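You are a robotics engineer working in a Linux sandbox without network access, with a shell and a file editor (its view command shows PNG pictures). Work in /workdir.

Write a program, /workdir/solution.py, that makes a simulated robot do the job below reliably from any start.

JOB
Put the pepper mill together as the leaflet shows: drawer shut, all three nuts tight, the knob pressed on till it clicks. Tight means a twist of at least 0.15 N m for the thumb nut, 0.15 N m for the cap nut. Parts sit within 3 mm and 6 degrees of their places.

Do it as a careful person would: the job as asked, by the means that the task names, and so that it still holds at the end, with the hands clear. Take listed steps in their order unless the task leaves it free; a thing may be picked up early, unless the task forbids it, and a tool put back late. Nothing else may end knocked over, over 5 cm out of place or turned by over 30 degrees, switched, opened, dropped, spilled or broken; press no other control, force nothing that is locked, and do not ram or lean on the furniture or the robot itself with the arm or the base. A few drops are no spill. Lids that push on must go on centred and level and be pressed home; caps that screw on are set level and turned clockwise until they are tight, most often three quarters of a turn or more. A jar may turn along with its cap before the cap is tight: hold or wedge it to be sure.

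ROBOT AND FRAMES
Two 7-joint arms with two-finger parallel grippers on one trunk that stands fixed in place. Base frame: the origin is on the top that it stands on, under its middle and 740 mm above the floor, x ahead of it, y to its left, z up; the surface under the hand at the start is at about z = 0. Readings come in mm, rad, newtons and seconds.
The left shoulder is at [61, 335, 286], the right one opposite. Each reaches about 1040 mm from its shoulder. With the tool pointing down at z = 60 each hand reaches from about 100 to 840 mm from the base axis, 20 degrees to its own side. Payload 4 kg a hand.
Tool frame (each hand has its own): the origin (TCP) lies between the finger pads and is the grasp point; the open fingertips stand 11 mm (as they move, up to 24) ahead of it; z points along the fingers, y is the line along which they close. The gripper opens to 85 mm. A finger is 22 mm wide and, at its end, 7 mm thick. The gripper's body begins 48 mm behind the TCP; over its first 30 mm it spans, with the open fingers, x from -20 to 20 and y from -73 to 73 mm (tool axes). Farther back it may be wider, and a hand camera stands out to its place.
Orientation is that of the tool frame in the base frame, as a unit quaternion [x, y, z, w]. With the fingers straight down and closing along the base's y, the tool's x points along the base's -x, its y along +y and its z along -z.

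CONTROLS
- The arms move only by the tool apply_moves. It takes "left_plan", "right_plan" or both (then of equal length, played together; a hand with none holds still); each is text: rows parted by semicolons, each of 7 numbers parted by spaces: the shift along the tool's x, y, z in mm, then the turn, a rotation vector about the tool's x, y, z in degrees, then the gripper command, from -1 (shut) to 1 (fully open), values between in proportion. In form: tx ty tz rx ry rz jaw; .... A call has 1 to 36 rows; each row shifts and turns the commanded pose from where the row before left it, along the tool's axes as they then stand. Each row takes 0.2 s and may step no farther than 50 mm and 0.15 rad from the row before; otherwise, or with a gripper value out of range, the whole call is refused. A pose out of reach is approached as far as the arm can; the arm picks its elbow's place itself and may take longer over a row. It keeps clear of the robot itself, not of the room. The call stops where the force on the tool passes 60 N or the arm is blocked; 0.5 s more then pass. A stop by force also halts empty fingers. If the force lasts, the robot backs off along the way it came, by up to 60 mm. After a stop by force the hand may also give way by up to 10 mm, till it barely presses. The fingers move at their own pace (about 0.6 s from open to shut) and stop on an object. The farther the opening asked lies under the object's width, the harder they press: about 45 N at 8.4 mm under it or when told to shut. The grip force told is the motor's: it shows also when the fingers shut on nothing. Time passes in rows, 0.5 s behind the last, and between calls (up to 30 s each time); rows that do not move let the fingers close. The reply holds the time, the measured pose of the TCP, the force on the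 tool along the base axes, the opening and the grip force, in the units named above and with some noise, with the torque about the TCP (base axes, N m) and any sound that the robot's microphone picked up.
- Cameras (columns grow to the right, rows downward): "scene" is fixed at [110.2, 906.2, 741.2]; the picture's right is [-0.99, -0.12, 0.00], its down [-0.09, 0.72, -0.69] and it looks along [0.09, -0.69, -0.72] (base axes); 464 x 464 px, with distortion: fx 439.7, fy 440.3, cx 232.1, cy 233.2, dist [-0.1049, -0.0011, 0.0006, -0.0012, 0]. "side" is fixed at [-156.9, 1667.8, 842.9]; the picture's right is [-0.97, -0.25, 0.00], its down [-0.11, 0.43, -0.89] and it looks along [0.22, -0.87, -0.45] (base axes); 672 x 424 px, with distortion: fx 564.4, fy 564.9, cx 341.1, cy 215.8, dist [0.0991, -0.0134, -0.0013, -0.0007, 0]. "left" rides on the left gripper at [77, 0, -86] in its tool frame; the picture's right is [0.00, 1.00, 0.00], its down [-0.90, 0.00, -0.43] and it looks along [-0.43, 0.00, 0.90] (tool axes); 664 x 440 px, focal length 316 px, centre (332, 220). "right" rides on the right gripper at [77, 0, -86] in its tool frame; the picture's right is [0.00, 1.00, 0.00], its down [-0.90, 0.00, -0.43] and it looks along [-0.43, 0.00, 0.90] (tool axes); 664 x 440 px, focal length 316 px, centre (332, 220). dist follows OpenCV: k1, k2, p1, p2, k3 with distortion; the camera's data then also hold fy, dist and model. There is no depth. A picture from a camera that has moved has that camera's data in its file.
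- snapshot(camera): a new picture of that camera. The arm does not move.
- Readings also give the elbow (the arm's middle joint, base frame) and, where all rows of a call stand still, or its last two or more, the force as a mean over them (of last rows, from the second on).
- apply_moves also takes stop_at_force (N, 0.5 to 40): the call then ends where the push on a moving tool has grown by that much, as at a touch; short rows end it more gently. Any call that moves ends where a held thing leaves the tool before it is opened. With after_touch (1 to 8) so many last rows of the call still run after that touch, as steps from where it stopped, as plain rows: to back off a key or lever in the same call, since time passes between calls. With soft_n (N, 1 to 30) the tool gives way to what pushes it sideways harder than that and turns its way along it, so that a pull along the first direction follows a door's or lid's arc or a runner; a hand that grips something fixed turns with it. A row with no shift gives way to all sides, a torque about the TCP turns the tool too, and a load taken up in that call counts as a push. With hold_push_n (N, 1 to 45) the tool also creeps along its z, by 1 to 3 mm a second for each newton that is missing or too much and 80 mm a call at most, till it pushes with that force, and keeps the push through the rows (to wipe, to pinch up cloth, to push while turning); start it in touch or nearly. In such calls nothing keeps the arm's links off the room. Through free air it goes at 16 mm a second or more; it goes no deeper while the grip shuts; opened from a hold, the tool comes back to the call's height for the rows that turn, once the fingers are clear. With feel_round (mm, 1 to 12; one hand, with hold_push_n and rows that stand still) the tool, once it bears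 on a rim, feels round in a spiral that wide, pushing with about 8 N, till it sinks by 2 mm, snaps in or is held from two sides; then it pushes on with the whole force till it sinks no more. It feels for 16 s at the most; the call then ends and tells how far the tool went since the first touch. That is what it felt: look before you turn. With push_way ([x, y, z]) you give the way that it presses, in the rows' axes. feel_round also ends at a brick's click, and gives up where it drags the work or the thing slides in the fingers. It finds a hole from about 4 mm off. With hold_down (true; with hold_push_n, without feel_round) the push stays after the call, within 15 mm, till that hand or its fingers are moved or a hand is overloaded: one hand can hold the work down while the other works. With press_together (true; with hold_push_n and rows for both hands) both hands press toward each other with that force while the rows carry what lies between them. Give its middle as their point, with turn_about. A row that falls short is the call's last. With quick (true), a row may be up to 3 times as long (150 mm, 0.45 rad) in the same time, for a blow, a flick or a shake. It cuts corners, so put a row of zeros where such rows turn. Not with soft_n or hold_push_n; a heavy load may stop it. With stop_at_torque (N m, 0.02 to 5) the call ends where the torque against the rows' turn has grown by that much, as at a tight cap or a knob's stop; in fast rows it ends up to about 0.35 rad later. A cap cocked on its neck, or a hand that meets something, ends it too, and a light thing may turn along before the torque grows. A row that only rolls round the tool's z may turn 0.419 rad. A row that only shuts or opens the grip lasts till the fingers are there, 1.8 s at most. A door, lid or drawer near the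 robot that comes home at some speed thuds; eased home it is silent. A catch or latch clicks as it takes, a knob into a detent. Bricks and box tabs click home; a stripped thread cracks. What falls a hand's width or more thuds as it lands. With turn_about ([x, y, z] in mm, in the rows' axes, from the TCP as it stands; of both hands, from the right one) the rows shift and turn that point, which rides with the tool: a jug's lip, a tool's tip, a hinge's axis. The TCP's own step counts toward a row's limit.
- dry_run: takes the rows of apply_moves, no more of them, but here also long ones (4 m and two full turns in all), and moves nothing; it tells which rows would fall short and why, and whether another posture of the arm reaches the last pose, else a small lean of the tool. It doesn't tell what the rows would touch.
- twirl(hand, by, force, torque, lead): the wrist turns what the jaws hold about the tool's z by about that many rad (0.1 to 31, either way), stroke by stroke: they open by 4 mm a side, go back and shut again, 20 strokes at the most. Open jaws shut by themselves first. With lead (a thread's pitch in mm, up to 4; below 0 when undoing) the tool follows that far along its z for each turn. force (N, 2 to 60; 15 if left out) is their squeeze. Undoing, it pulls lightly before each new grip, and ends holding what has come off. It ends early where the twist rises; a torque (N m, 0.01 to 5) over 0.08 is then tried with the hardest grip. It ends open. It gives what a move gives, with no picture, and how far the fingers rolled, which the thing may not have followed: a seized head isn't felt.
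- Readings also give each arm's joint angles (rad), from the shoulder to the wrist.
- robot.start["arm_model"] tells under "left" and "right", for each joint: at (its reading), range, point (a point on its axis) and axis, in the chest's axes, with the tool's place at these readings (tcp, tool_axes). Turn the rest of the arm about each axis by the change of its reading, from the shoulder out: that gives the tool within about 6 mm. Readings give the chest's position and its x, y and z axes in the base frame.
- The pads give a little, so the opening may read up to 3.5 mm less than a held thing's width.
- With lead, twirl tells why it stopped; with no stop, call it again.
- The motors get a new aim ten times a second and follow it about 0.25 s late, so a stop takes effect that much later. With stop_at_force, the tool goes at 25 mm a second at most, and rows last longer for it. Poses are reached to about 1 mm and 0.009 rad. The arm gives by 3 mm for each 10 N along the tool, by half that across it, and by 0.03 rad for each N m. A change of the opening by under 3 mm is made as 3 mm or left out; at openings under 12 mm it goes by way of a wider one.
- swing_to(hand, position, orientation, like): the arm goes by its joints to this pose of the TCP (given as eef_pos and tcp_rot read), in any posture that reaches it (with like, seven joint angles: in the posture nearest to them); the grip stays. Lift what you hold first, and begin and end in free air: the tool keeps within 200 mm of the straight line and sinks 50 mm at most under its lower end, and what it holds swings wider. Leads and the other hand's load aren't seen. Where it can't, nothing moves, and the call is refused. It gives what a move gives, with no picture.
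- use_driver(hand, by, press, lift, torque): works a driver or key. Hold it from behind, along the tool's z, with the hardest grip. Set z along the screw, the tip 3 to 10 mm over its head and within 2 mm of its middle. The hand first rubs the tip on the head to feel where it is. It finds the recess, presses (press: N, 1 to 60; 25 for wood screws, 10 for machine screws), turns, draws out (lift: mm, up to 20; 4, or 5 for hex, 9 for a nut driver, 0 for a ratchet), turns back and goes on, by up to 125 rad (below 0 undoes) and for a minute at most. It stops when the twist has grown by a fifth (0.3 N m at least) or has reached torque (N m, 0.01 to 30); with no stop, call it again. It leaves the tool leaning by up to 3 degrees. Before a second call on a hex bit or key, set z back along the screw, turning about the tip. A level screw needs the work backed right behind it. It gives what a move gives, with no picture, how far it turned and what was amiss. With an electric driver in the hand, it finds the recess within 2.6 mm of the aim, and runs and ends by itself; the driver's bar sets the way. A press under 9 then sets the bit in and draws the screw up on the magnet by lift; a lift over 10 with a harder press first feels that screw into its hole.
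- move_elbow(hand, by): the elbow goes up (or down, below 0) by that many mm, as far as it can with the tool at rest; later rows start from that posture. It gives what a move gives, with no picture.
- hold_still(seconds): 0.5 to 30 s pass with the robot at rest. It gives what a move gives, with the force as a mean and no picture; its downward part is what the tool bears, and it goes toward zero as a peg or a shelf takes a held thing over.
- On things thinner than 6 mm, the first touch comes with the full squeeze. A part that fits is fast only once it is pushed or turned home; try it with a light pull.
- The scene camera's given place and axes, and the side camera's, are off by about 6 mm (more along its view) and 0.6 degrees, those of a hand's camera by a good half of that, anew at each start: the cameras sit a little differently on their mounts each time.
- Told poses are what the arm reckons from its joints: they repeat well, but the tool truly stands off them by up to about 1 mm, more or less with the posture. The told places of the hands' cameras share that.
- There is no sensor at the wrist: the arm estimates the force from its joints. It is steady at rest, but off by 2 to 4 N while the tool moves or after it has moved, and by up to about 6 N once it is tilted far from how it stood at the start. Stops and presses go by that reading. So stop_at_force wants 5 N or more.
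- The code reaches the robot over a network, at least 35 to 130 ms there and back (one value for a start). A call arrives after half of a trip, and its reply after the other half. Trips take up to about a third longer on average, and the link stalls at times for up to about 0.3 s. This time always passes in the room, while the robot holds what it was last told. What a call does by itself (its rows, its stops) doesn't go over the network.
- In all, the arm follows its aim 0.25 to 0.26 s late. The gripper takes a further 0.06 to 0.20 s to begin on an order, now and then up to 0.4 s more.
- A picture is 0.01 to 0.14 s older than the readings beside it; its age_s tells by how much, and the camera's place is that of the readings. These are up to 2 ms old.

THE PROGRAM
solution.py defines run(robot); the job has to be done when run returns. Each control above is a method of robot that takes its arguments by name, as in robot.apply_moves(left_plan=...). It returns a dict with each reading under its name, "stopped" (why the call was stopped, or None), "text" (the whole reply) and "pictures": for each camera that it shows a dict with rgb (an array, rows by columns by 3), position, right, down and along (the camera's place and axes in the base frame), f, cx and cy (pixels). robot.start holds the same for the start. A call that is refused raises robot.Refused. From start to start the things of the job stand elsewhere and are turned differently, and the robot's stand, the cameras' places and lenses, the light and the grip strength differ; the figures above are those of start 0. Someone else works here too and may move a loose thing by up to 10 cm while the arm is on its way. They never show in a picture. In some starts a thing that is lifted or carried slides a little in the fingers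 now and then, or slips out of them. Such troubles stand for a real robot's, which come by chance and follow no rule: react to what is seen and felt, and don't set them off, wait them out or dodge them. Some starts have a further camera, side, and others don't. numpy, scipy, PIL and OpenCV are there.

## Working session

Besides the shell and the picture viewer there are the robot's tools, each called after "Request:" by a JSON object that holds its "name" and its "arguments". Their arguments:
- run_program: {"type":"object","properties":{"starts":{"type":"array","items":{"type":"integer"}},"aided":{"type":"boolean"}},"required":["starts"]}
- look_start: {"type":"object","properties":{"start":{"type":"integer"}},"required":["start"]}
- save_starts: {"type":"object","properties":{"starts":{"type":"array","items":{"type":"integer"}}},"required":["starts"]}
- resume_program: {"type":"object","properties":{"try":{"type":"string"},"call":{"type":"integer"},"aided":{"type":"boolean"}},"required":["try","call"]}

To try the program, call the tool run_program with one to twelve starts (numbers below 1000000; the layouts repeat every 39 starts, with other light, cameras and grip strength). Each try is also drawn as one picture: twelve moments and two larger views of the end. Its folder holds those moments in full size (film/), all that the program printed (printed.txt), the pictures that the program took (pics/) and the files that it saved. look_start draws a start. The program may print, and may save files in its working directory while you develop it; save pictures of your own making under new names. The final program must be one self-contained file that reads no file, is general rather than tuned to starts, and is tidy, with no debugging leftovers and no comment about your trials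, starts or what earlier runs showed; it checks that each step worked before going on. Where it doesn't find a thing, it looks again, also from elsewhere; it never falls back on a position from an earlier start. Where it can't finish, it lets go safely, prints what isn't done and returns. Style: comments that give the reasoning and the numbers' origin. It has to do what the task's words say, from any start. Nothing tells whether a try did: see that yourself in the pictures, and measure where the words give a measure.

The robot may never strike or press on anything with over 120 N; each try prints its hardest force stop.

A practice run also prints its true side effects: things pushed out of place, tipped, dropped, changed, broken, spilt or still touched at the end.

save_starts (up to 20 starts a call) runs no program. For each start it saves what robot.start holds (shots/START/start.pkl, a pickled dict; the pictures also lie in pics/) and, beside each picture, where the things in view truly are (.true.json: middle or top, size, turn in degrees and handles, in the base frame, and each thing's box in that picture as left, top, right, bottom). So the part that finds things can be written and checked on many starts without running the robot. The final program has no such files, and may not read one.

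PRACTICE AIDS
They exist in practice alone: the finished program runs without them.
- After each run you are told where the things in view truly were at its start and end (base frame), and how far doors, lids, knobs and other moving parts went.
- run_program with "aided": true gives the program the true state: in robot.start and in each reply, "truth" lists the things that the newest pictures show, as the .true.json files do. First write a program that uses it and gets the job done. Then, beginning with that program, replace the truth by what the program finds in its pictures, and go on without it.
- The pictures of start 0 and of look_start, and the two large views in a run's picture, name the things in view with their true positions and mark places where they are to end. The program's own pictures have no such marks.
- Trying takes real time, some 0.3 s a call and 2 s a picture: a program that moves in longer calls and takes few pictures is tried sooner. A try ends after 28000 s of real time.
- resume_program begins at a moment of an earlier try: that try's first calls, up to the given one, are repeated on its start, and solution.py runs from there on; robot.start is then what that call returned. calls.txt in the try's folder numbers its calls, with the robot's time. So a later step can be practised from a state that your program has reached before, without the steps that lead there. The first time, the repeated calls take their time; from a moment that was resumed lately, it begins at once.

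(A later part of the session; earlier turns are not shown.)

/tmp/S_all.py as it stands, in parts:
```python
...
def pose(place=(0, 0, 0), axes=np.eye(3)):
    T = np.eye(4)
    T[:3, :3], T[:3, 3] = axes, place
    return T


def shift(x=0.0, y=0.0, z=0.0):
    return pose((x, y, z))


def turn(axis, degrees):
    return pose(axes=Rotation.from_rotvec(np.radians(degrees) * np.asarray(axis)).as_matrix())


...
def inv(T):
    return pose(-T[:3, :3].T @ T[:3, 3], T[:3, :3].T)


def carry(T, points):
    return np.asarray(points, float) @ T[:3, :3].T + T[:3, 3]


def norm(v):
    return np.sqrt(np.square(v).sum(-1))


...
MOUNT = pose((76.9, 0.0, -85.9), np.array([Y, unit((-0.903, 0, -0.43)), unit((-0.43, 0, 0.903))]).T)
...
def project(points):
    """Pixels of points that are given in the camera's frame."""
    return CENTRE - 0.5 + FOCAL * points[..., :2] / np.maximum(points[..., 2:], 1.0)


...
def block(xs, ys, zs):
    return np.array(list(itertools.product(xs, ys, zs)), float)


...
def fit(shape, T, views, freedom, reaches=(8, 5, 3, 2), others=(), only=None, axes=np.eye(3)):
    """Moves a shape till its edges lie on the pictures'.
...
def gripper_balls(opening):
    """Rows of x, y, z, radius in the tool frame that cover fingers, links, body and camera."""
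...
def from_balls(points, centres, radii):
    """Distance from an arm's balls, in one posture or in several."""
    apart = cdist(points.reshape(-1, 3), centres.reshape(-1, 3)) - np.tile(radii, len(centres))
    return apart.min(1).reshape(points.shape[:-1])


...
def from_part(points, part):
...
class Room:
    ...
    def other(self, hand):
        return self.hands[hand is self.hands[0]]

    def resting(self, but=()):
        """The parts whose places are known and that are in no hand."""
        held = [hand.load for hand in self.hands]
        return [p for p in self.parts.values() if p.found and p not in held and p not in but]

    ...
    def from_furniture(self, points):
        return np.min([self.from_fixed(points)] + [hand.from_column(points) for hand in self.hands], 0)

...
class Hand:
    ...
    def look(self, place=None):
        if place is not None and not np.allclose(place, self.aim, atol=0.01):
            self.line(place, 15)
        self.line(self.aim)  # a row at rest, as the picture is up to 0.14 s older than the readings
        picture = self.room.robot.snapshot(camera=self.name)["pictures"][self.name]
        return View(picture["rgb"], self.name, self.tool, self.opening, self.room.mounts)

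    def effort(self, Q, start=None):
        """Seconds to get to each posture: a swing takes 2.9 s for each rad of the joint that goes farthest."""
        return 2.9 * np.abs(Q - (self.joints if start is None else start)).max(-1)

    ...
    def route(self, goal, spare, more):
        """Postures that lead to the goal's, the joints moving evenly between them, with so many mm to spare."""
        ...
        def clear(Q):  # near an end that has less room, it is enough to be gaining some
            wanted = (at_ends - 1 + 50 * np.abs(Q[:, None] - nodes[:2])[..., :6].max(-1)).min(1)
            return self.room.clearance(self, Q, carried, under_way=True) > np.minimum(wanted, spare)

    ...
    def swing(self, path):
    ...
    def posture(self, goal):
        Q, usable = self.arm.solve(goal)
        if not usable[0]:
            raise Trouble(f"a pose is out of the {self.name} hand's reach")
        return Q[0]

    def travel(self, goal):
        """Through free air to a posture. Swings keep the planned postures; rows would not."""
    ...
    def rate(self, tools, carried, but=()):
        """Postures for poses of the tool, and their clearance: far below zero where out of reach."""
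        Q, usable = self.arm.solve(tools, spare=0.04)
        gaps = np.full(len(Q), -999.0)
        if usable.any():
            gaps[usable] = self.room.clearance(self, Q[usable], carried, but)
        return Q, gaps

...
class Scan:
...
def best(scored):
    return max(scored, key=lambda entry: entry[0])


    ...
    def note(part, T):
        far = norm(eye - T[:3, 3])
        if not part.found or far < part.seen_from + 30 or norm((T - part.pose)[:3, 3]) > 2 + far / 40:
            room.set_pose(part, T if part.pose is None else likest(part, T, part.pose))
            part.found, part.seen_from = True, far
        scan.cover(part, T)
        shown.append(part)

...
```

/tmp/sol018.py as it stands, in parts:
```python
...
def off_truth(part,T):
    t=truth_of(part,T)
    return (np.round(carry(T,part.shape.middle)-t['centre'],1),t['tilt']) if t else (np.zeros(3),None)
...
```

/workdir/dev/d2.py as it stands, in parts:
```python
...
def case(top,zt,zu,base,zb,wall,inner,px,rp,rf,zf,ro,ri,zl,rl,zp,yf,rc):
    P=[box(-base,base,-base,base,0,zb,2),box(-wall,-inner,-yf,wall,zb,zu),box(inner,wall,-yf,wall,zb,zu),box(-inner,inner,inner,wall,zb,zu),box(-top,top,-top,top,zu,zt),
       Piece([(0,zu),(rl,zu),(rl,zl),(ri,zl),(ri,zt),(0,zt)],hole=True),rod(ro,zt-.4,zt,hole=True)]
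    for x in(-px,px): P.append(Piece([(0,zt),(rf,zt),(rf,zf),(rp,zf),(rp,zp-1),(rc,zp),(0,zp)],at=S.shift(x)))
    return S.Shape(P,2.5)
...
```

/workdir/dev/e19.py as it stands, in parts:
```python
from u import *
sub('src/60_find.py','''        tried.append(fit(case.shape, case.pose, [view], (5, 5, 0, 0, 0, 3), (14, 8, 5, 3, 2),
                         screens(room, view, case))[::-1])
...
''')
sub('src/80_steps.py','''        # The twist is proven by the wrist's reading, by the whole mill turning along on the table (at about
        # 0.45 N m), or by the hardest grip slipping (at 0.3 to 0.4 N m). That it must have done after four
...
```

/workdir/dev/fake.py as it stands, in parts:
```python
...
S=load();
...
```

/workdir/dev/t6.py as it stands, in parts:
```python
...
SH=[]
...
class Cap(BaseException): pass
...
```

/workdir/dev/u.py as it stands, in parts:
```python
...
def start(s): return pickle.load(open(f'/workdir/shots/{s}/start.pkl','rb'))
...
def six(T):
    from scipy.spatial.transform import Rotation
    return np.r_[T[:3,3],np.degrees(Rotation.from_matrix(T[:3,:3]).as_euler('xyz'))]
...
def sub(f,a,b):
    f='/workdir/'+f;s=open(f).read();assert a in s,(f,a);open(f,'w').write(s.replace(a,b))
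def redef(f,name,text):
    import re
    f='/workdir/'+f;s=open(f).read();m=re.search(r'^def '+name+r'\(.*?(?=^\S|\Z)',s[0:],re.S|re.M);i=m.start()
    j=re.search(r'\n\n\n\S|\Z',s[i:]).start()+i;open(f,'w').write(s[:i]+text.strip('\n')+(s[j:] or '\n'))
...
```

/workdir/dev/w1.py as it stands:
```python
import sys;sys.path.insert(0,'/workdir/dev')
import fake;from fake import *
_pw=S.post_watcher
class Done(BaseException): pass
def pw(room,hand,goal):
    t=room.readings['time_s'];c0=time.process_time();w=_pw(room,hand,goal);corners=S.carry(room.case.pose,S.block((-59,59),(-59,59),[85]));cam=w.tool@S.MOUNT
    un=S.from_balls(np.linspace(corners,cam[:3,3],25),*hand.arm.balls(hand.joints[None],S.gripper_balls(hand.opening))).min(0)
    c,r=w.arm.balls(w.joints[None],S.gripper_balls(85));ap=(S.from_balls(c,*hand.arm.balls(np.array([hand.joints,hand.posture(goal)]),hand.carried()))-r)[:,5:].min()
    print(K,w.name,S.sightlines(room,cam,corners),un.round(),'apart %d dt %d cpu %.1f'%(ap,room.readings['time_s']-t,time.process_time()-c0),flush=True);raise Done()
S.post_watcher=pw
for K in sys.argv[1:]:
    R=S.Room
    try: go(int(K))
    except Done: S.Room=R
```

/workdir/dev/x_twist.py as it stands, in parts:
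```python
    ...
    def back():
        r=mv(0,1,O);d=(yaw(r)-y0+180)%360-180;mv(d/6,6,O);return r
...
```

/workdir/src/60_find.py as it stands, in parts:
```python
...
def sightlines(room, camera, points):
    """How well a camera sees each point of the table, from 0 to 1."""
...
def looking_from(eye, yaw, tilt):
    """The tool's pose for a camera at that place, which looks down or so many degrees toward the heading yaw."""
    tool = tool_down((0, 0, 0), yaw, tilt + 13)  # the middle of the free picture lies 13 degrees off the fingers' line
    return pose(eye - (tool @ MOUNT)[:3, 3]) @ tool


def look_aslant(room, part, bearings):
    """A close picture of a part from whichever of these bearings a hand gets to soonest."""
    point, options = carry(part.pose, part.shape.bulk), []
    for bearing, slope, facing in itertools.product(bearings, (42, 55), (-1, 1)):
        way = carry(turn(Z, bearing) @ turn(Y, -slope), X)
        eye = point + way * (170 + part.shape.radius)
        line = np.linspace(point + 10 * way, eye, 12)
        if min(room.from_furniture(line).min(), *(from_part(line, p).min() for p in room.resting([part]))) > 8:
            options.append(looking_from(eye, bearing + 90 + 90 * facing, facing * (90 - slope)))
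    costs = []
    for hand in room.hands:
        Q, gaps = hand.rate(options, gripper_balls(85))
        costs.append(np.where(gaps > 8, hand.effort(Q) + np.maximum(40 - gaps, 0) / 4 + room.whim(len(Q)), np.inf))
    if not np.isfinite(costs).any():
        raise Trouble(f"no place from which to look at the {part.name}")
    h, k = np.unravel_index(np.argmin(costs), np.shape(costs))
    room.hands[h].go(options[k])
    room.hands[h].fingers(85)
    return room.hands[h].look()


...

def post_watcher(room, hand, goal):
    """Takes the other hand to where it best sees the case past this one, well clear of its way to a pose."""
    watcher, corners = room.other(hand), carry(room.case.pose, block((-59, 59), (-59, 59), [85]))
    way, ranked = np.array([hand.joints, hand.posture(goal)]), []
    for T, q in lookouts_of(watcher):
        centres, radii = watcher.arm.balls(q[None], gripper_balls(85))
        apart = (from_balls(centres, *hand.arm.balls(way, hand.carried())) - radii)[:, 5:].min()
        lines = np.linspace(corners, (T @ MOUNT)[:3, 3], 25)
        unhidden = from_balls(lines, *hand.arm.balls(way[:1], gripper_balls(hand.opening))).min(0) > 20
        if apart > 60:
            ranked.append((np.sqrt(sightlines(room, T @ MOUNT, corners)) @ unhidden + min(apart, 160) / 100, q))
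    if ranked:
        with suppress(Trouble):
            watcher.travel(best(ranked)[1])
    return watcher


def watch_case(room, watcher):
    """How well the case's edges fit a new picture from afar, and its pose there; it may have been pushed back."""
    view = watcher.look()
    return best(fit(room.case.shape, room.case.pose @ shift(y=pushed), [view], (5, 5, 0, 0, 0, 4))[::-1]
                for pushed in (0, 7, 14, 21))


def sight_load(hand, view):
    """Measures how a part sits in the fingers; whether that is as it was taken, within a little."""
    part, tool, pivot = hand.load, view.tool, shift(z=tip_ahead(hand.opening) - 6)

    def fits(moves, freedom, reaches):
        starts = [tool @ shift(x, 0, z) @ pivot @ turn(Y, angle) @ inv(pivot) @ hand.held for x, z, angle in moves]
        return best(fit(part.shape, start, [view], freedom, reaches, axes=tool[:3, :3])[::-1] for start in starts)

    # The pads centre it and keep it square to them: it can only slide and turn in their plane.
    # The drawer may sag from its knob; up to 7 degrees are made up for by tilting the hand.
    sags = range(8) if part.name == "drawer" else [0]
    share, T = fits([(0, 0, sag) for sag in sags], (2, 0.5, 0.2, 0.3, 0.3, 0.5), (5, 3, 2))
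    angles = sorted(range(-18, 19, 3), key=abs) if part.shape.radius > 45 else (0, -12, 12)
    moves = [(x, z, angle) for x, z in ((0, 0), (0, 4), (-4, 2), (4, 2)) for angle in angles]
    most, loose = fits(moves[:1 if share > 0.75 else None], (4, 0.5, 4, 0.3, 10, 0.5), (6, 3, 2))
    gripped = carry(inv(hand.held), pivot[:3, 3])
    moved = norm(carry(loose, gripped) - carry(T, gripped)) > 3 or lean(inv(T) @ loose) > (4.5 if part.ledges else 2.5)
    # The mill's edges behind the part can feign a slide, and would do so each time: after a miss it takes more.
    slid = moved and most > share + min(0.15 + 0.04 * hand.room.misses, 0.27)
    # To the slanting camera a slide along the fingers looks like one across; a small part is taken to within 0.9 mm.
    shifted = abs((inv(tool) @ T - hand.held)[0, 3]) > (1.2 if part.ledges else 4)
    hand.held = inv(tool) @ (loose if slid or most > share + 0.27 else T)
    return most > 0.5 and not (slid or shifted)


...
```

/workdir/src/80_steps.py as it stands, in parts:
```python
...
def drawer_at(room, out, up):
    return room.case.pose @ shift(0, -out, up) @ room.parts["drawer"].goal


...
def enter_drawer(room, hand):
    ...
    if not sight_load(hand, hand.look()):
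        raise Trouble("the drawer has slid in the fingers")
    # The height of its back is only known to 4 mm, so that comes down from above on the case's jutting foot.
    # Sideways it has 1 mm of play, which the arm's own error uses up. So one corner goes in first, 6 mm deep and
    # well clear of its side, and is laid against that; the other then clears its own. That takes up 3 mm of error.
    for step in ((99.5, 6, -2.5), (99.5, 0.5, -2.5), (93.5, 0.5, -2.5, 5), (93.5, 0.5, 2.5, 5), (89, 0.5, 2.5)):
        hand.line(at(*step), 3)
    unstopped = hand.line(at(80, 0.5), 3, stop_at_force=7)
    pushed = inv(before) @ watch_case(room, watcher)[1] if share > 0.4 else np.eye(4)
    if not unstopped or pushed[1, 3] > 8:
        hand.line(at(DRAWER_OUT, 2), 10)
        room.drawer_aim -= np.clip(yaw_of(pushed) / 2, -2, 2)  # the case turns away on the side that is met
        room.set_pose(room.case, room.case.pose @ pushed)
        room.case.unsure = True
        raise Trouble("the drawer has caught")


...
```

```bash
cd /workdir/dev && python3 - <<'EOF'
from u import *
import shutil
shutil.copy('/tmp/src021/60_find.py','/workdir/src/60_find.py')
sub('src/60_find.py','''def look_aslant(room, part, bearings):
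    """A close picture of a part from whichever of these bearings a hand gets to soonest."""
    point, options = carry(part.pose, part.shape.bulk), []
    for bearing, slope, facing in itertools.product(bearings, (42, 55), (-1, 1)):
        way = carry(turn(Z, bearing) @ turn(Y, -slope), X)
        eye = point + way * (170 + part.shape.radius)
        line = np.linspace(point + 10 * way, eye, 12)
        if min(room.from_furniture(line).min(), *(from_part(line, p).min() for p in room.resting([part]))) > 8:
            options.append(looking_from(eye, bearing + 90 + 90 * facing, facing * (90 - slope)))
    costs = []
''','''def facing_poses(room, part, bearings, slopes, distances):
    """Poses of a tool in which its camera has a free sight of a part."""
    point, tools = carry(part.pose, part.shape.bulk), []
    for bearing, slope, far, facing in itertools.product(bearings, slopes, distances, (-1, 1)):
        way = carry(turn(Z, bearing) @ turn(Y, -slope), X)
        line = np.linspace(point + 10 * way, point + far * way, 12)
        if min(room.from_furniture(line).min(), *(from_part(line, p).min() for p in room.resting([part]))) > 8:
            tools.append(looking_from(line[-1], bearing + 90 + 90 * facing, facing * (90 - slope)))
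    return tools


def look_aslant(room, part, bearings):
    """A close picture of a part from whichever of these bearings a hand gets to soonest."""
    options, costs = facing_poses(room, part, bearings, (42, 55), [170 + part.shape.radius]), []
''')
sub('src/60_find.py','''def sight_load(hand, view):
''','''def post_watcher(room, hand, goal):
    """Takes the other hand to where it sees the case past this one, well clear of its way to a pose."""
    watcher, corners = room.other(hand), carry(room.case.pose, block((-59, 59), (-59, 59), [70]))
    tools = facing_poses(room, room.case, range(0, 360, 15), (35, 50, 65, 80), (300, 380, 460))
    balls, radii = hand.arm.balls(np.array([hand.joints, hand.posture(goal)]), gripper_balls(hand.opening))
    ranked = []
    for tool, q, gap in zip(tools, *watcher.rate(tools, gripper_balls(85))):
        own, own_radii = watcher.arm.balls(q[None], gripper_balls(85))
        apart = (from_balls(own, balls, radii) - own_radii).min()
        lines = np.linspace(corners, (tool @ MOUNT)[:3, 3], 25)
        unhidden = np.minimum(from_balls(lines, balls[:1], radii), room.from_furniture(lines)).min(0) > 10
        if gap > 15 and apart > 60:  # room between the arms, and each corner seen, are worth some seconds
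            ranked.append((min(apart, 160) / 10 + 10 * unhidden.sum() - watcher.effort(q), q))
    if ranked:
        with suppress(Trouble):
            watcher.travel(best(ranked)[1])
    return watcher


def watch_case(room, watcher):
    """How well the case's edges fit a new picture from afar, and its pose there; it may have been pushed back."""
    view = watcher.look()
    return best(fit(room.case.shape, room.case.pose @ shift(y=pushed), [view], (5, 5, 0, 0, 0, 4))[::-1]
                for pushed in (0, 7, 14, 21))


def sight_load(hand, view):
''')
sub('dev/w1.py',"S.sightlines(room,cam,corners)","S.project(S.carry(S.inv(cam),corners)).mean(0).round(),round(S.norm(cam[:3,3]-corners.mean(0))),room.from_furniture(np.linspace(corners,cam[:3,3],25)).min().round()")
EOF
(python3 w1.py $(seq 0 19) & python3 w1.py $(seq 20 38); wait) 2>&1 | sort -n
```

```text
0 right [329. 176.] 431 81.0 [ 78. 133.  26.  83.] apart 96 dt 9 cpu 1.2
1 left [335. 177.] 432 78.0 [ 68. 149. 104. 190.] apart 175 dt 13 cpu 1.3
2 right [334. 119.] 435 29.0 [106. 212. 106. 211.] apart 303 dt 18 cpu 20.8
3 left [333. 173.] 426 81.0 [106. 212. 106. 212.] apart 191 dt 3 cpu 0.7
4 left [331. 131.] 418 98.0 [106. 212. 106. 212.] apart 207 dt 4 cpu 1.2
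5 right [335. 177.] 432 110.0 [ 67. 147. 104. 188.] apart 173 dt 2 cpu 1.1
6 right [329. 169.] 422 40.0 [ 99. 170.  62. 131.] apart 82 dt 14 cpu 7.2
7 right [330. 131.] 418 75.0 [106. 211. 106. 212.] apart 201 dt 3 cpu 1.2
8 right [335. 170.] 423 126.0 [ 86. 180. 106. 204.] apart 116 dt 4 cpu 1.2
9 right [329. 132.] 417 87.0 [104. 209. 106. 212.] apart 190 dt 2 cpu 0.8
10 right [329. 121.] 431 79.0 [ 34.  95.  84. 144.] apart 147 dt 5 cpu 0.8
11 left [333. 179.] 437 121.0 [106. 212. 106. 212.] apart 270 dt 3 cpu 0.7
12 right [137. 294.] 630 101.0 [-15.  29.  58.  89.] apart 164 dt 0 cpu 1.1
13 right [332. 131.] 418 106.0 [106. 212. 106. 212.] apart 208 dt 4 cpu 1.1
14 left [335. 177.] 432 93.0 [ 67. 147. 104. 188.] apart 173 dt 3 cpu 0.8
15 right [334. 169.] 422 73.0 [ 57. 121.  96. 160.] apart 77 dt 3 cpu 0.7
16 left [327. 174.] 344 91.0 [106. 206.  93. 185.] apart 88 dt 6 cpu 1.1
17 right [333. 176.] 431 100.0 [ 14.  64.  69. 115.] apart 77 dt 3 cpu 1.1
18 left [328. 177.] 432 108.0 [106. 193.  71. 154.] apart 178 dt 2 cpu 0.7
19 right [-24.  65.] 598 79.0 [ 16.  74.  78. 127.] apart 177 dt 0 cpu 0.6
20 left [328. 133.] 417 115.0 [ 99. 200. 106. 210.] apart 165 dt 3 cpu 1.0
21 right [328. 120.] 433 117.0 [ 89. 183. 106. 209.] apart 258 dt 5 cpu 1.0
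22 left [331. 131.] 418 72.0 [106. 212. 106. 212.] apart 207 dt 3 cpu 1.0
23 left [328. 177.] 432 130.0 [104. 188.  67. 147.] apart 173 dt 4 cpu 1.2
24 right [335. 120.] 434 18.0 [106. 211.  92. 188.] apart 262 dt 17 cpu 84.1
25 right [328. 121.] 433 60.0 [ 79. 166. 106. 201.] apart 241 dt 5 cpu 0.9
26 right [335. 177.] 434 143.0 [ 99. 200. 106. 212.] apart 217 dt 3 cpu 1.0
27 right [333. 131.] 418 103.0 [106. 212. 106. 211.] apart 204 dt 3 cpu 1.0
28 left [333. 122.] 430 83.0 [ 45.  68. -15.  18.] apart 63 dt 4 cpu 0.7
29 right [328. 121.] 432 45.0 [ 63. 140. 102. 183.] apart 211 dt 5 cpu 0.8
30 left [331. 131.] 418 68.0 [106. 212. 106. 212.] apart 216 dt 3 cpu 1.0
31 right [330. 129.] 421 73.0 [14. 57. 68. 93.] apart 71 dt 8 cpu 0.7
32 left [333. 184.] 358 108.0 [106. 212. 106. 212.] apart 215 dt 3 cpu 1.1
33 left [329. 176.] 431 151.0 [ 70. 118.  16.  67.] apart 80 dt 3 cpu 1.1
34 right [328. 133.] 417 79.0 [100. 201. 106. 210.] apart 168 dt 3 cpu 0.6
35 right [334. 169.] 422 123.0 [ 56. 119.  95. 158.] apart 74 dt 4 cpu 0.6
36 left [334. 121.] 432 82.0 [ 95. 166.  50. 121.] apart 183 dt 4 cpu 0.7
37 left [328. 133.] 416 94.0 [ 95. 193. 106. 207.] apart 152 dt 3 cpu 0.6
38 right [329. 132.] 417 142.0 [102. 205. 106. 211.] apart 176 dt 3 cpu 0.7
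```

```bash
cd /workdir/dev && python3 - <<'EOF'
from u import *
sub('src/60_find.py','(35, 50, 65, 80), (300, 380, 460))','(30, 42, 55, 70), (340, 450, 560))')
sub('src/60_find.py','''    if ranked:
        with suppress(Trouble):
            watcher.travel(best(ranked)[1])
    return watcher
''','''    for _, q in heapq.nlargest(40, ranked, key=lambda entry: entry[0]):
        path = watcher.route(q, 25, 0)
        if path is not None:
            with suppress(Refusal):
                watcher.swing(path)
                break
    return watcher
''')
EOF
(python3 w1.py 0 1 2 6 12 15 17 & python3 w1.py 19 24 28 31 33 35; wait) 2>&1 | sort -n
```

```text
0 right [330. 173.] 534 81.0 [ 77. 137.  21.  83.] apart 183 dt 8 cpu 1.1
1 left [329. 134.] 520 87.0 [ 70. 133. 101. 166.] apart 169 dt 15 cpu 1.6
2 right [330. 173.] 534 18.0 [ 75. 134.  18.  80.] apart 180 dt 2 cpu 0.7
6 right [333. 163.] 519 67.0 [ 29.  78.  82. 117.] apart 71 dt 3 cpu 0.7
12 right [330. 125.] 534 101.0 [-21.  21.  45.  83.] apart 164 dt 9 cpu 1.2
15 right [333. 163.] 519 73.0 [ 29.  77.  82. 117.] apart 71 dt 2 cpu 0.9
17 right [333. 169.] 526 105.0 [ 13.  63.  74. 117.] apart 100 dt 4 cpu 0.7
19 right [-24.  65.] 598 79.0 [ 16.  74.  78. 127.] apart 177 dt 0 cpu 1.1
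24 right [331. 173.] 533 12.0 [ 24.  43. -38. -19.] apart 124 dt 2 cpu 2.8
28 left [333. 141.] 513 83.0 [66. 97. 33. 73.] apart 61 dt 3 cpu 0.6
31 right [334. 163.] 519 73.0 [ 40.  97.  88. 136.] apart 87 dt 4 cpu 0.7
33 left [330. 173.] 534 121.0 [ 68. 123.  10.  66.] apart 169 dt 3 cpu 0.8
35 right [334. 157.] 513 123.0 [ 66. 109.  93. 135.] apart 74 dt 5 cpu 0.8
```

```bash
cd /workdir/dev && python3 - <<'EOF'
from u import *
redef('src/60_find.py','post_watcher','''
def post_watcher(room, hand, goal):
    """Takes the other hand to where it sees the case past this one, well clear of its way to a pose."""
    watcher, corners = room.other(hand), carry(room.case.pose, block((-59, 59), (-59, 59), [70]))
    # The picture is wide, so the camera may also look 25 degrees past the case.
    tools = [tool @ MOUNT @ turn(Y, past) @ inv(MOUNT) for past in (0, -25, 25)
             for tool in facing_poses(room, room.case, range(0, 360, 15), (35, 50, 70), (340, 440, 540))]
    balls, radii = hand.arm.balls(np.array([hand.joints, hand.posture(goal)]), gripper_balls(hand.opening))
    ranked = []
    for tool, q, gap in zip(tools, *watcher.rate(tools, gripper_balls(85))):
        if gap > 15:
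            (own, own_radii), eye = watcher.arm.balls(q[None], gripper_balls(85)), (tool @ MOUNT)[:3, 3]
            apart, lines = (from_balls(own, balls, radii) - own_radii).min(), np.linspace(corners, eye, 25)
            seen = (np.minimum(from_balls(lines, balls[:1], radii), room.from_furniture(lines)).min(0) > 10).sum()
            if apart > 60:  # nearness, room between the arms and each corner seen are worth some seconds
                ranked.append((watcher.effort(q) + norm(eye - corners[0]) / 30 - min(apart, 160) / 10 - 10 * seen, q))
    for _, q in sorted(ranked, key=lambda entry: entry[0])[:40]:
        path = watcher.route(q, 25, 0)
        if path is not None:
            with suppress(Refusal):
                watcher.swing(path)
                break
    return watcher
''')
redef('src/60_find.py','watch_case','''
def watch_case(room, watcher, T):
    """How well the case's edges fit a new picture from afar, and its pose: as given, or pushed back from there."""
    view = watcher.look()
    tried = [fit(room.case.shape, T @ shift(y=pushed), [view], (4, 4, 0, 0, 0, 4), (5, 3, 2))[::-1]
             for pushed in (0, 8, 16)]
    return best(tried) if best(tried)[0] > tried[0][0] + 0.1 else tried[0]
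''')
sub('src/80_steps.py','watch_case(room, watcher)\n','watch_case(room, watcher, room.case.pose)\n')
sub('src/80_steps.py','watch_case(room, watcher)[1]','watch_case(room, watcher, before)[1]')
EOF
cd ..; awk 'length>120{print FILENAME": "FNR}' src/*.py; cd dev; (python3 w1.py 0 1 2 6 12 15 17 & python3 w1.py 19 24 28 31 33 35; wait) 2>&1 | sort -n; cd ..
cat > dev/t9.py <<'EOF'
import sys
ERR=[0,5]
_sw9,_lg9,_fe9,_mr9,_sd9,_wc9=sight_work,let_go,fetch,make_room,slide_drawer,watch_case
class Again(BaseException): pass
def holder9(room): return next((h for h in room.hands if h.load is room.parts['drawer']),None)
def watch_case(room,w,T):
    SH.clear();r=_wc9(room,w,T);note('WATCH',SH,six(inv(T)@r[1])[[0,1,5]],off_truth(room.case,r[1])[0],'aim',room.drawer_aim);return r
def let_go(hand,*a):
    if sys._getframe(1).f_code.co_name=='slide_drawer' and len(ERR)>1:
        room=hand.room
        hand.line(drawer_at(room,14,.5)@inv(hand.held),4); hand.line(drawer_at(room,112,3)@inv(hand.held),6)
        hand.way_out=hand.aim[:3,3]+60*Z
        ERR.pop(0);room.drawer_aim=ERR[0]*(1 if int(room.robot.start['left_eef_pos'][0]*10)%2 else -1);note('INJECT',room.drawer_aim)
        raise Again()
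    _lg9(hand,*a)
def fetch(room,part,goals): return holder9(room) or _fe9(room,part,goals)
def make_room(room):
    if not holder9(room): _mr9(room)
def slide_drawer(room):
    while True:
        try: return _sd9(room)
        except Again: pass
def stack(room,*a): raise Cap()
CAP=620
EOF
python3 dev/fakelog.py 0 t6.py t9.py 2>&1 | tail -5; grep -E "INJECT|PRINT|=====|WATCH" /tmp/fl/log.txt | tail
```

```text
0 right [479. 167.] 511 81.0 [ 78. 138.  23.  83.] apart 154 dt 7 cpu 1.3
1 left [328. 127.] 402 87.0 [ 71. 146. 103. 183.] apart 166 dt 14 cpu 1.3
2 right [179. 167.] 511 23.0 [ 77. 135.  21.  80.] apart 156 dt 1 cpu 1.0
6 right [486. 172.] 411 67.0 [ 25.  80.  77. 128.] apart 98 dt 3 cpu 1.3
12 right [485. 150.] 493 101.0 [ 66. 107.  93. 131.] apart 69 dt 5 cpu 1.0
15 right [486. 172.] 411 73.0 [ 25.  80.  77. 128.] apart 98 dt 3 cpu 1.6
17 right [485. 172.] 411 102.0 [ 15.  64.  69. 113.] apart 82 dt 3 cpu 2.3
19 right [487. 165.] 402 66.0 [ 69. 142. 102. 179.] apart 84 dt 3 cpu 1.4
24 right [484. 160.] 501 81.0 [ 31.  90.  84. 135.] apart 99 dt 3 cpu 3.9
28 left [486. 117.] 401 83.0 [ 77. 108.  26.  72.] apart 98 dt 4 cpu 1.4
31 right [487. 164.] 402 73.0 [ 65. 135. 100. 172.] apart 80 dt 4 cpu 1.5
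33 left [177. 172.] 411 94.0 [ 92. 158.  46. 112.] apart 133 dt 4 cpu 1.1
35 right [486. 172.] 411 123.0 [ 23.  77.  75. 125.] apart 95 dt 3 cpu 1.6
time cap
302.7145221033183 ['case', 'ring burr', 'shaft', 'hopper', 'bridge', 'thumb nut 1', 'thumb nut 2', 'spacer', 'crank', 'cap nut', 'knob']
   # ===== make_room
   # ===== calibrate
   # ===== slide_drawer
   # WATCH [0.9, 0.9, 0.1] [0.0, 0.0, 0.0] [0.0, 0.0, 0.0] aim 0.0
   # WATCH [0.9, 0.9, 0.1] [0.0, 0.0, 0.0] [0.0, 0.0, 0.0] aim 0.0
   # INJECT -5
   # WATCH [0.9, 0.9, 0.1] [0.0, 0.0, 0.0] [0.0, 0.0, 0.0] aim -5
   # WATCH [0.9, 0.9, 0.1] [0.0, 0.0, 0.0] [0.0, 0.0, 0.0] aim -5
   # ===== stack ring burr
   # PRINT time cap
```

```bash
cd /workdir && cat src/*.py dev/logwrap.py dev/t6.py dev/t9.py > solution.py
```

```text
(no output)
```

Request:
{"name": "run_program", "arguments": {"starts": [183,56,90,135,6,19,24,28], "aided": true}}

```text
start 183: the program ran to its end; ended at 336 s after 198 calls; force stops 0; side effects: none; picture: runs/024_start183/film.png
truly, at the start (base frame, mm): mill case middle [253.0, 108.0, 61.0], turned 135.0 degrees; mill drawer middle [428.0, 290.0, 20.0], turned -135.0 degrees; ring burr middle [-33.0, -106.0, 11.0], turned -20.0 degrees; burr shaft middle [272.0, -25.0, 46.0], turned 137.0 degrees; hopper middle [2.0, 167.0, 15.0], turned 125.0 degrees; bridge bar middle [345.0, 200.0, 5.0], turned -21.0 degrees; spacer sleeve middle [262.0, 260.0, 9.0], turned -89.0 degrees; crank middle [124.0, 178.0, 12.0], turned 53.0 degrees; thumb nut middle [312.0, 293.0, 7.0], turned 5.0 degrees; thumb nut middle [381.0, 382.0, 7.0], turned 12.0 degrees; cap nut middle [225.0, -82.0, 10.0], turned -51.0 degrees; wooden knob middle [187.0, -122.0, 15.0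], turned 84.0 degrees; leaflet middle [514.0, 11.0, 133.0], turned -135.0 degrees
truly, at the end (base frame, mm): mill case middle [245.0, 101.0, 61.0], turned 129.0 degrees; mill drawer middle [262.0, 114.0, 30.0], turned 129.0 degrees; ring burr middle [-33.0, -106.0, 11.0], turned -20.0 degrees; burr shaft middle [272.0, -25.0, 46.0], turned 137.0 degrees; hopper middle [2.0, 167.0, 15.0], turned 125.0 degrees; bridge bar middle [101.0, -126.0, 5.0], turned -90.0 degrees; spacer sleeve middle [262.0, 260.0, 9.0], turned -89.0 degrees; crank middle [124.0, 178.0, 12.0], turned 53.0 degrees; thumb nut middle [312.0, 293.0, 7.0], turned 5.0 degrees; thumb nut middle [381.0, 382.0, 7.0], turned 12.0 degrees; cap nut middle [225.0, -82.0, 10.0], turned -51.0 degrees; wooden knob middle [187.0, -122.0, 15.0], turned 84.0 degrees; leaflet middle [514.0, 11.0, 133.0], turned -135.0 degrees
slide_drawer: the drawer has caught
time cap

start 56: the program ran to its end; ended at 424 s after 267 calls; force stops 0; side effects: none; picture: runs/024_start56/film.png
truly, at the start (base frame, mm): mill case middle [277.0, -79.0, 61.0], turned -8.0 degrees; mill drawer middle [131.0, 108.0, 20.0], turned 101.0 degrees; ring burr middle [122.0, -34.0, 11.0], turned 81.0 degrees; burr shaft middle [20.0, -215.0, 46.0], turned 131.0 degrees; hopper middle [239.0, -232.0, 15.0], turned 119.0 degrees; bridge bar middle [180.0, 300.0, 5.0], turned -97.0 degrees; spacer sleeve middle [297.0, 58.0, 9.0], turned -83.0 degrees; crank middle [350.0, -289.0, 12.0], turned 65.0 degrees; thumb nut middle [259.0, 241.0, 7.0], turned -127.0 degrees; thumb nut middle [257.0, 151.0, 7.0], turned -162.0 degrees; cap nut middle [267.0, -398.0, 10.0], turned -39.0 degrees; wooden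 knob middle [149.0, -349.0, 15.0], turned -61.0 degrees; leaflet middle [510.0, -171.0, 133.0], turned -91.0 degrees
truly, at the end (base frame, mm): mill case middle [279.0, -62.0, 61.0], turned -21.0 degrees; mill drawer middle [271.0, -82.0, 30.0], turned -21.0 degrees; ring burr middle [122.0, -34.0, 11.0], turned 81.0 degrees; burr shaft middle [20.0, -215.0, 46.0], turned 131.0 degrees; hopper middle [100.0, -152.0, 15.0], turned 114.0 degrees; bridge bar middle [180.0, 300.0, 5.0], turned -97.0 degrees; spacer sleeve middle [297.0, 58.0, 9.0], turned -83.0 degrees; crank middle [340.0, -236.0, 12.0], turned 71.0 degrees; thumb nut middle [259.0, 241.0, 7.0], turned -127.0 degrees; thumb nut middle [257.0, 151.0, 7.0], turned -162.0 degrees; cap nut middle [267.0, -398.0, 10.0], turned -39.0 degrees; wooden knob middle [149.0, -349.0, 15.0], turned -61.0 degrees; leaflet middle [510.0, -171.0, 133.0], turned -91.0 degrees
slide_drawer: the drawer has caught
slide_drawer: the drawer has caught
slide_drawer: no clear way for the left hand
time cap

start 90: the program ran to its end; ended at 621 s after 335 calls; force stops 0; side effects: none; picture: runs/024_start90/film.png
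truly, at the start (base frame, mm): mill case middle [311.0, -145.0, 61.0], turned -41.0 degrees; mill drawer middle [158.0, -60.0, 20.0], turned -163.0 degrees; ring burr middle [379.0, -388.0, 11.0], turned -173.0 degrees; burr shaft middle [505.0, -270.0, 46.0], turned -117.0 degrees; hopper middle [491.0, -392.0, 15.0], turned 139.0 degrees; bridge bar middle [230.0, 58.0, 5.0], turned -61.0 degrees; spacer sleeve middle [130.0, 213.0, 9.0], turned 52.0 degrees; crank middle [649.0, -243.0, 12.0], turned -112.0 degrees; thumb nut middle [4.0, -151.0, 7.0], turned 179.0 degrees; thumb nut middle [175.0, -200.0, 7.0], turned -116.0 degrees; cap nut middle [478.0, -176.0, 10.0], turned 5.0 degrees; wooden knob middle [133.0, -256.0, 15.0], turned -128.0 degrees; leaflet middle [482.0, 19.0, 133.0], turned -45.0 degrees
truly, at the end (base frame, mm): mill case middle [348.0, -80.0, 61.0], turned -7.0 degrees; mill drawer middle [323.0, -176.0, 27.0], turned -35.0 degrees; ring burr middle [379.0, -388.0, 11.0], turned -173.0 degrees; burr shaft middle [505.0, -270.0, 46.0], turned -117.0 degrees; hopper middle [491.0, -392.0, 15.0], turned 139.0 degrees; bridge bar middle [230.0, 58.0, 5.0], turned -61.0 degrees; spacer sleeve middle [130.0, 213.0, 9.0], turned 52.0 degrees; crank middle [649.0, -243.0, 12.0], turned -112.0 degrees; thumb nut middle [4.0, -151.0, 7.0], turned 179.0 degrees; thumb nut middle [175.0, -200.0, 7.0], turned -116.0 degrees; cap nut middle [478.0, -176.0, 10.0], turned 5.0 degrees; wooden knob middle [133.0, -256.0, 15.0], turned -128.0 degrees
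slide_drawer: the case is not where it was
slide_drawer: the fingers met something on their way to the drawer's knob
slide_drawer: the fingers met something on their way to the drawer's knob
time cap

start 135: the program ran to its end; ended at 421 s after 246 calls; force stops 0; side effects: none; picture: runs/024_start135/film.png
truly, at the start (base frame, mm): mill case middle [332.0, 197.0, 61.0], turned -94.0 degrees; mill drawer middle [304.0, 486.0, 20.0], turned -61.0 degrees; ring burr middle [137.0, 143.0, 11.0], turned 48.0 degrees; burr shaft middle [411.0, -20.0, 46.0], turned -106.0 degrees; hopper middle [307.0, -46.0, 15.0], turned 142.0 degrees; bridge bar middle [543.0, 378.0, 5.0], turned -91.0 degrees; spacer sleeve middle [389.0, 307.0, 9.0], turned -106.0 degrees; crank middle [305.0, -232.0, 12.0], turned 161.0 degrees; thumb nut middle [189.0, 331.0, 7.0], turned 130.0 degrees; thumb nut middle [462.0, 40.0, 7.0], turned -43.0 degrees; cap nut middle [118.0, 84.0, 10.0], turned -169.0 degrees; wooden knob middle [223.0, 144.0, 15.0], turned -4.0 degrees; leaflet middle [601.0, 93.0, 133.0], turned -88.0 degrees
truly, at the end (base frame, mm): mill case middle [361.0, 179.0, 61.0], turned -132.0 degrees; mill drawer middle [346.0, 193.0, 30.0], turned -132.0 degrees; ring burr middle [137.0, 143.0, 11.0], turned 48.0 degrees; burr shaft middle [411.0, -20.0, 46.0], turned -106.0 degrees; hopper middle [307.0, -46.0, 15.0], turned 142.0 degrees; bridge bar middle [543.0, 378.0, 5.0], turned -91.0 degrees; spacer sleeve middle [389.0, 307.0, 9.0], turned -106.0 degrees; crank middle [305.0, -232.0, 12.0], turned 161.0 degrees; thumb nut middle [189.0, 331.0, 7.0], turned 130.0 degrees; thumb nut middle [462.0, 40.0, 7.0], turned -43.0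 degrees; cap nut middle [118.0, 84.0, 10.0], turned -169.0 degrees; wooden knob middle [223.0, 144.0, 15.0], turned -4.0 degrees; leaflet middle [601.0, 93.0, 133.0], turned -88.0 degrees
slide_drawer: the drawer has caught
time cap

start 6: the program ran to its end; ended at 393 s after 229 calls; force stops 0; side effects: none; picture: runs/024_start6/film.png
truly, at the start (base frame, mm): mill case middle [210.0, -33.0, 61.0], turned 2.0 degrees; mill drawer middle [342.0, 265.0, 20.0], turned -64.0 degrees; ring burr middle [151.0, -156.0, 11.0], turned -116.0 degrees; burr shaft middle [468.0, -282.0, 46.0], turned 65.0 degrees; hopper middle [378.0, -119.0, 15.0], turned 163.0 degrees; bridge bar middle [351.0, 19.0, 5.0], turned -63.0 degrees; spacer sleeve middle [354.0, 430.0, 9.0], turned 123.0 degrees; crank middle [213.0, -273.0, 12.0], turned -148.0 degrees; thumb nut middle [188.0, 240.0, 7.0], turned 68.0 degrees; thumb nut middle [479.0, 246.0, 7.0], turned 158.0 degrees; cap nut middle [348.0, -232.0, 10.0], turned 71.0 degrees; wooden knob middle [417.0, 88.0, 15.0], turned 93.0 degrees; leaflet middle [624.0, 47.0, 133.0], turned -92.0 degrees
truly, at the end (base frame, mm): mill case middle [210.0, -24.0, 61.0], turned 9.0 degrees; mill drawer middle [214.0, -45.0, 30.0], turned 9.0 degrees; ring burr middle [74.0, -176.0, 11.0], turned -125.0 degrees; burr shaft middle [468.0, -282.0, 46.0], turned 65.0 degrees; hopper middle [378.0, -119.0, 15.0], turned 163.0 degrees; bridge bar middle [351.0, 19.0, 5.0], turned -63.0 degrees; spacer sleeve middle [354.0, 430.0, 9.0], turned 123.0 degrees; crank middle [225.0, -300.0, 12.0], turned -180.0 degrees; thumb nut middle [188.0, 240.0, 7.0], turned 68.0 degrees; thumb nut middle [479.0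, 246.0, 7.0], turned 158.0 degrees; cap nut middle [348.0, -232.0, 10.0], turned 71.0 degrees; wooden knob middle [417.0, 88.0, 15.0], turned 93.0 degrees; leaflet middle [624.0, 47.0, 133.0], turned -92.0 degrees
slide_drawer: the drawer has caught
time cap

start 19: the program ran to its end; ended at 621 s after 354 calls; force stops 0; side effects: mill drawer is still touched; picture: runs/024_start19/film.png
truly, at the start (base frame, mm): mill case middle [267.0, 134.0, 61.0], turned 38.0 degrees; mill drawer middle [463.0, 348.0, 20.0], turned 39.0 degrees; ring burr middle [300.0, 328.0, 11.0], turned -52.0 degrees; burr shaft middle [111.0, 174.0, 46.0], turned -77.0 degrees; hopper middle [158.0, 4.0, 15.0], turned 28.0 degrees; bridge bar middle [556.0, 450.0, 5.0], turned 86.0 degrees; spacer sleeve middle [391.0, 507.0, 9.0], turned 166.0 degrees; crank middle [-61.0, 157.0, 12.0], turned -151.0 degrees; thumb nut middle [340.0, 400.0, 7.0], turned 156.0 degrees; thumb nut middle [319.0, 623.0, 7.0], turned -143.0 degrees; cap nut middle [200.0, 249.0, 10.0], turned 14.0 degrees; wooden knob middle [13.0, 110.0, 15.0], turned 135.0 degrees; leaflet middle [471.0, 36.0, 133.0], turned -136.0 degrees
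truly, at the end (base frame, mm): mill case middle [386.0, 232.0, 61.0], turned 156.0 degrees; mill drawer middle [436.0, 350.0, 35.0], turned 156.0 degrees; ring burr middle [300.0, 328.0, 11.0], turned -52.0 degrees; burr shaft middle [111.0, 174.0, 46.0], turned -77.0 degrees; hopper middle [158.0, 4.0, 15.0], turned 28.0 degrees; bridge bar middle [556.0, 450.0, 5.0], turned 86.0 degrees; spacer sleeve middle [391.0, 507.0, 9.0], turned 166.0 degrees; crank middle [-61.0, 157.0, 12.0], turned -151.0 degrees; thumb nut middle [340.0, 400.0, 7.0], turned 156.0 degrees; thumb nut middle [319.0, 623.0, 7.0], turned -143.0 degrees; cap nut middle [200.0, 249.0, 10.0], turned 14.0 degrees; wooden knob middle [13.0, 110.0, 15.0], turned 135.0 degrees; leaflet middle [471.0, 36.0, 133.0], turned -136.0 degrees
slide_drawer: the case is not where it was
slide_drawer: the drawer does not sit as it should
slide_drawer: the case is not where it was
time cap

start 24: the program ran to its end; ended at 269 s after 140 calls; force stops 0; side effects: none; picture: runs/024_start24/film.png
truly, at the start (base frame, mm): mill case middle [222.0, -72.0, 61.0], turned 0.0 degrees; mill drawer middle [182.0, 69.0, 20.0], turned 92.0 degrees; ring burr middle [388.0, -53.0, 11.0], turned 40.0 degrees; burr shaft middle [216.0, -293.0, 46.0], turned 107.0 degrees; hopper middle [312.0, -205.0, 15.0], turned -171.0 degrees; bridge bar middle [386.0, 318.0, 5.0], turned 67.0 degrees; spacer sleeve middle [23.0, 193.0, 9.0], turned -10.0 degrees; crank middle [88.0, -192.0, 12.0], turned 167.0 degrees; thumb nut middle [395.0, 54.0, 7.0], turned -158.0 degrees; thumb nut middle [247.0, 322.0, 7.0], turned 116.0 degrees; cap nut middle [163.0, -323.0, 10.0], turned 134.0 degrees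; wooden knob middle [301.0, -282.0, 15.0], turned -68.0 degrees; leaflet middle [576.0, -72.0, 133.0], turned -91.0 degrees
truly, at the end (base frame, mm): mill case middle [221.0, -72.0, 61.0], turned -1.0 degrees; mill drawer middle [220.0, -93.0, 30.0], turned -1.0 degrees; ring burr middle [388.0, -53.0, 11.0], turned 40.0 degrees; burr shaft middle [216.0, -293.0, 46.0], turned 107.0 degrees; hopper middle [354.0, -204.0, 15.0], turned 177.0 degrees; bridge bar middle [386.0, 318.0, 5.0], turned 67.0 degrees; spacer sleeve middle [23.0, 193.0, 9.0], turned -10.0 degrees; crank middle [88.0, -192.0, 12.0], turned 167.0 degrees; thumb nut middle [395.0, 54.0, 7.0], turned -158.0 degrees; thumb nut middle [247.0, 322.0, 7.0], turned 116.0 degrees; cap nut middle [163.0, -323.0, 10.0], turned 134.0 degrees; wooden knob middle [301.0, -282.0, 15.0], turned -68.0 degrees; leaflet middle [576.0, -72.0, 133.0], turned -91.0 degrees
make_room: the hopper has slipped out of the left hand
time cap

start 28: the program ran to its end; ended at 297 s after 164 calls; force stops 0; side effects: none; picture: runs/024_start28/film.png
truly, at the start (base frame, mm): mill case middle [341.0, -158.0, 61.0], turned -171.0 degrees; mill drawer middle [207.0, 37.0, 20.0], turned 128.0 degrees; ring burr middle [211.0, -170.0, 11.0], turned -44.0 degrees; burr shaft middle [173.0, -72.0, 46.0], turned -164.0 degrees; hopper middle [181.0, -295.0, 15.0], turned -39.0 degrees; bridge bar middle [343.0, 167.0, 5.0], turned -158.0 degrees; spacer sleeve middle [353.0, 104.0, 9.0], turned -88.0 degrees; crank middle [430.0, -428.0, 12.0], turned 21.0 degrees; thumb nut middle [432.0, 245.0, 7.0], turned -32.0 degrees; thumb nut middle [169.0, 287.0, 7.0], turned -150.0 degrees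; cap nut middle [457.0, -360.0, 10.0], turned -170.0 degrees; wooden knob middle [109.0, -178.0, 15.0], turned -26.0 degrees; leaflet middle [539.0, -19.0, 133.0], turned -86.0 degrees
truly, at the end (base frame, mm): mill case middle [343.0, -167.0, 61.0], turned -178.0 degrees; mill drawer middle [342.0, -146.0, 30.0], turned -178.0 degrees; ring burr middle [211.0, -170.0, 11.0], turned -44.0 degrees; burr shaft middle [173.0, -72.0, 46.0], turned -164.0 degrees; hopper middle [181.0, -295.0, 15.0], turned -39.0 degrees; bridge bar middle [343.0, 167.0, 5.0], turned -158.0 degrees; spacer sleeve middle [353.0, 104.0, 9.0], turned -88.0 degrees; crank middle [430.0, -428.0, 12.0], turned 21.0 degrees; thumb nut middle [432.0, 245.0, 7.0], turned -32.0 degrees; thumb nut middle [169.0, 287.0, 7.0], turned -150.0 degrees; cap nut middle [457.0, -360.0, 10.0], turned -170.0 degrees; wooden knob middle [109.0, -178.0, 15.0], turned -26.0 degrees; leaflet middle [539.0, -19.0, 133.0], turned -86.0 degrees
slide_drawer: the drawer has caught
time cap
```

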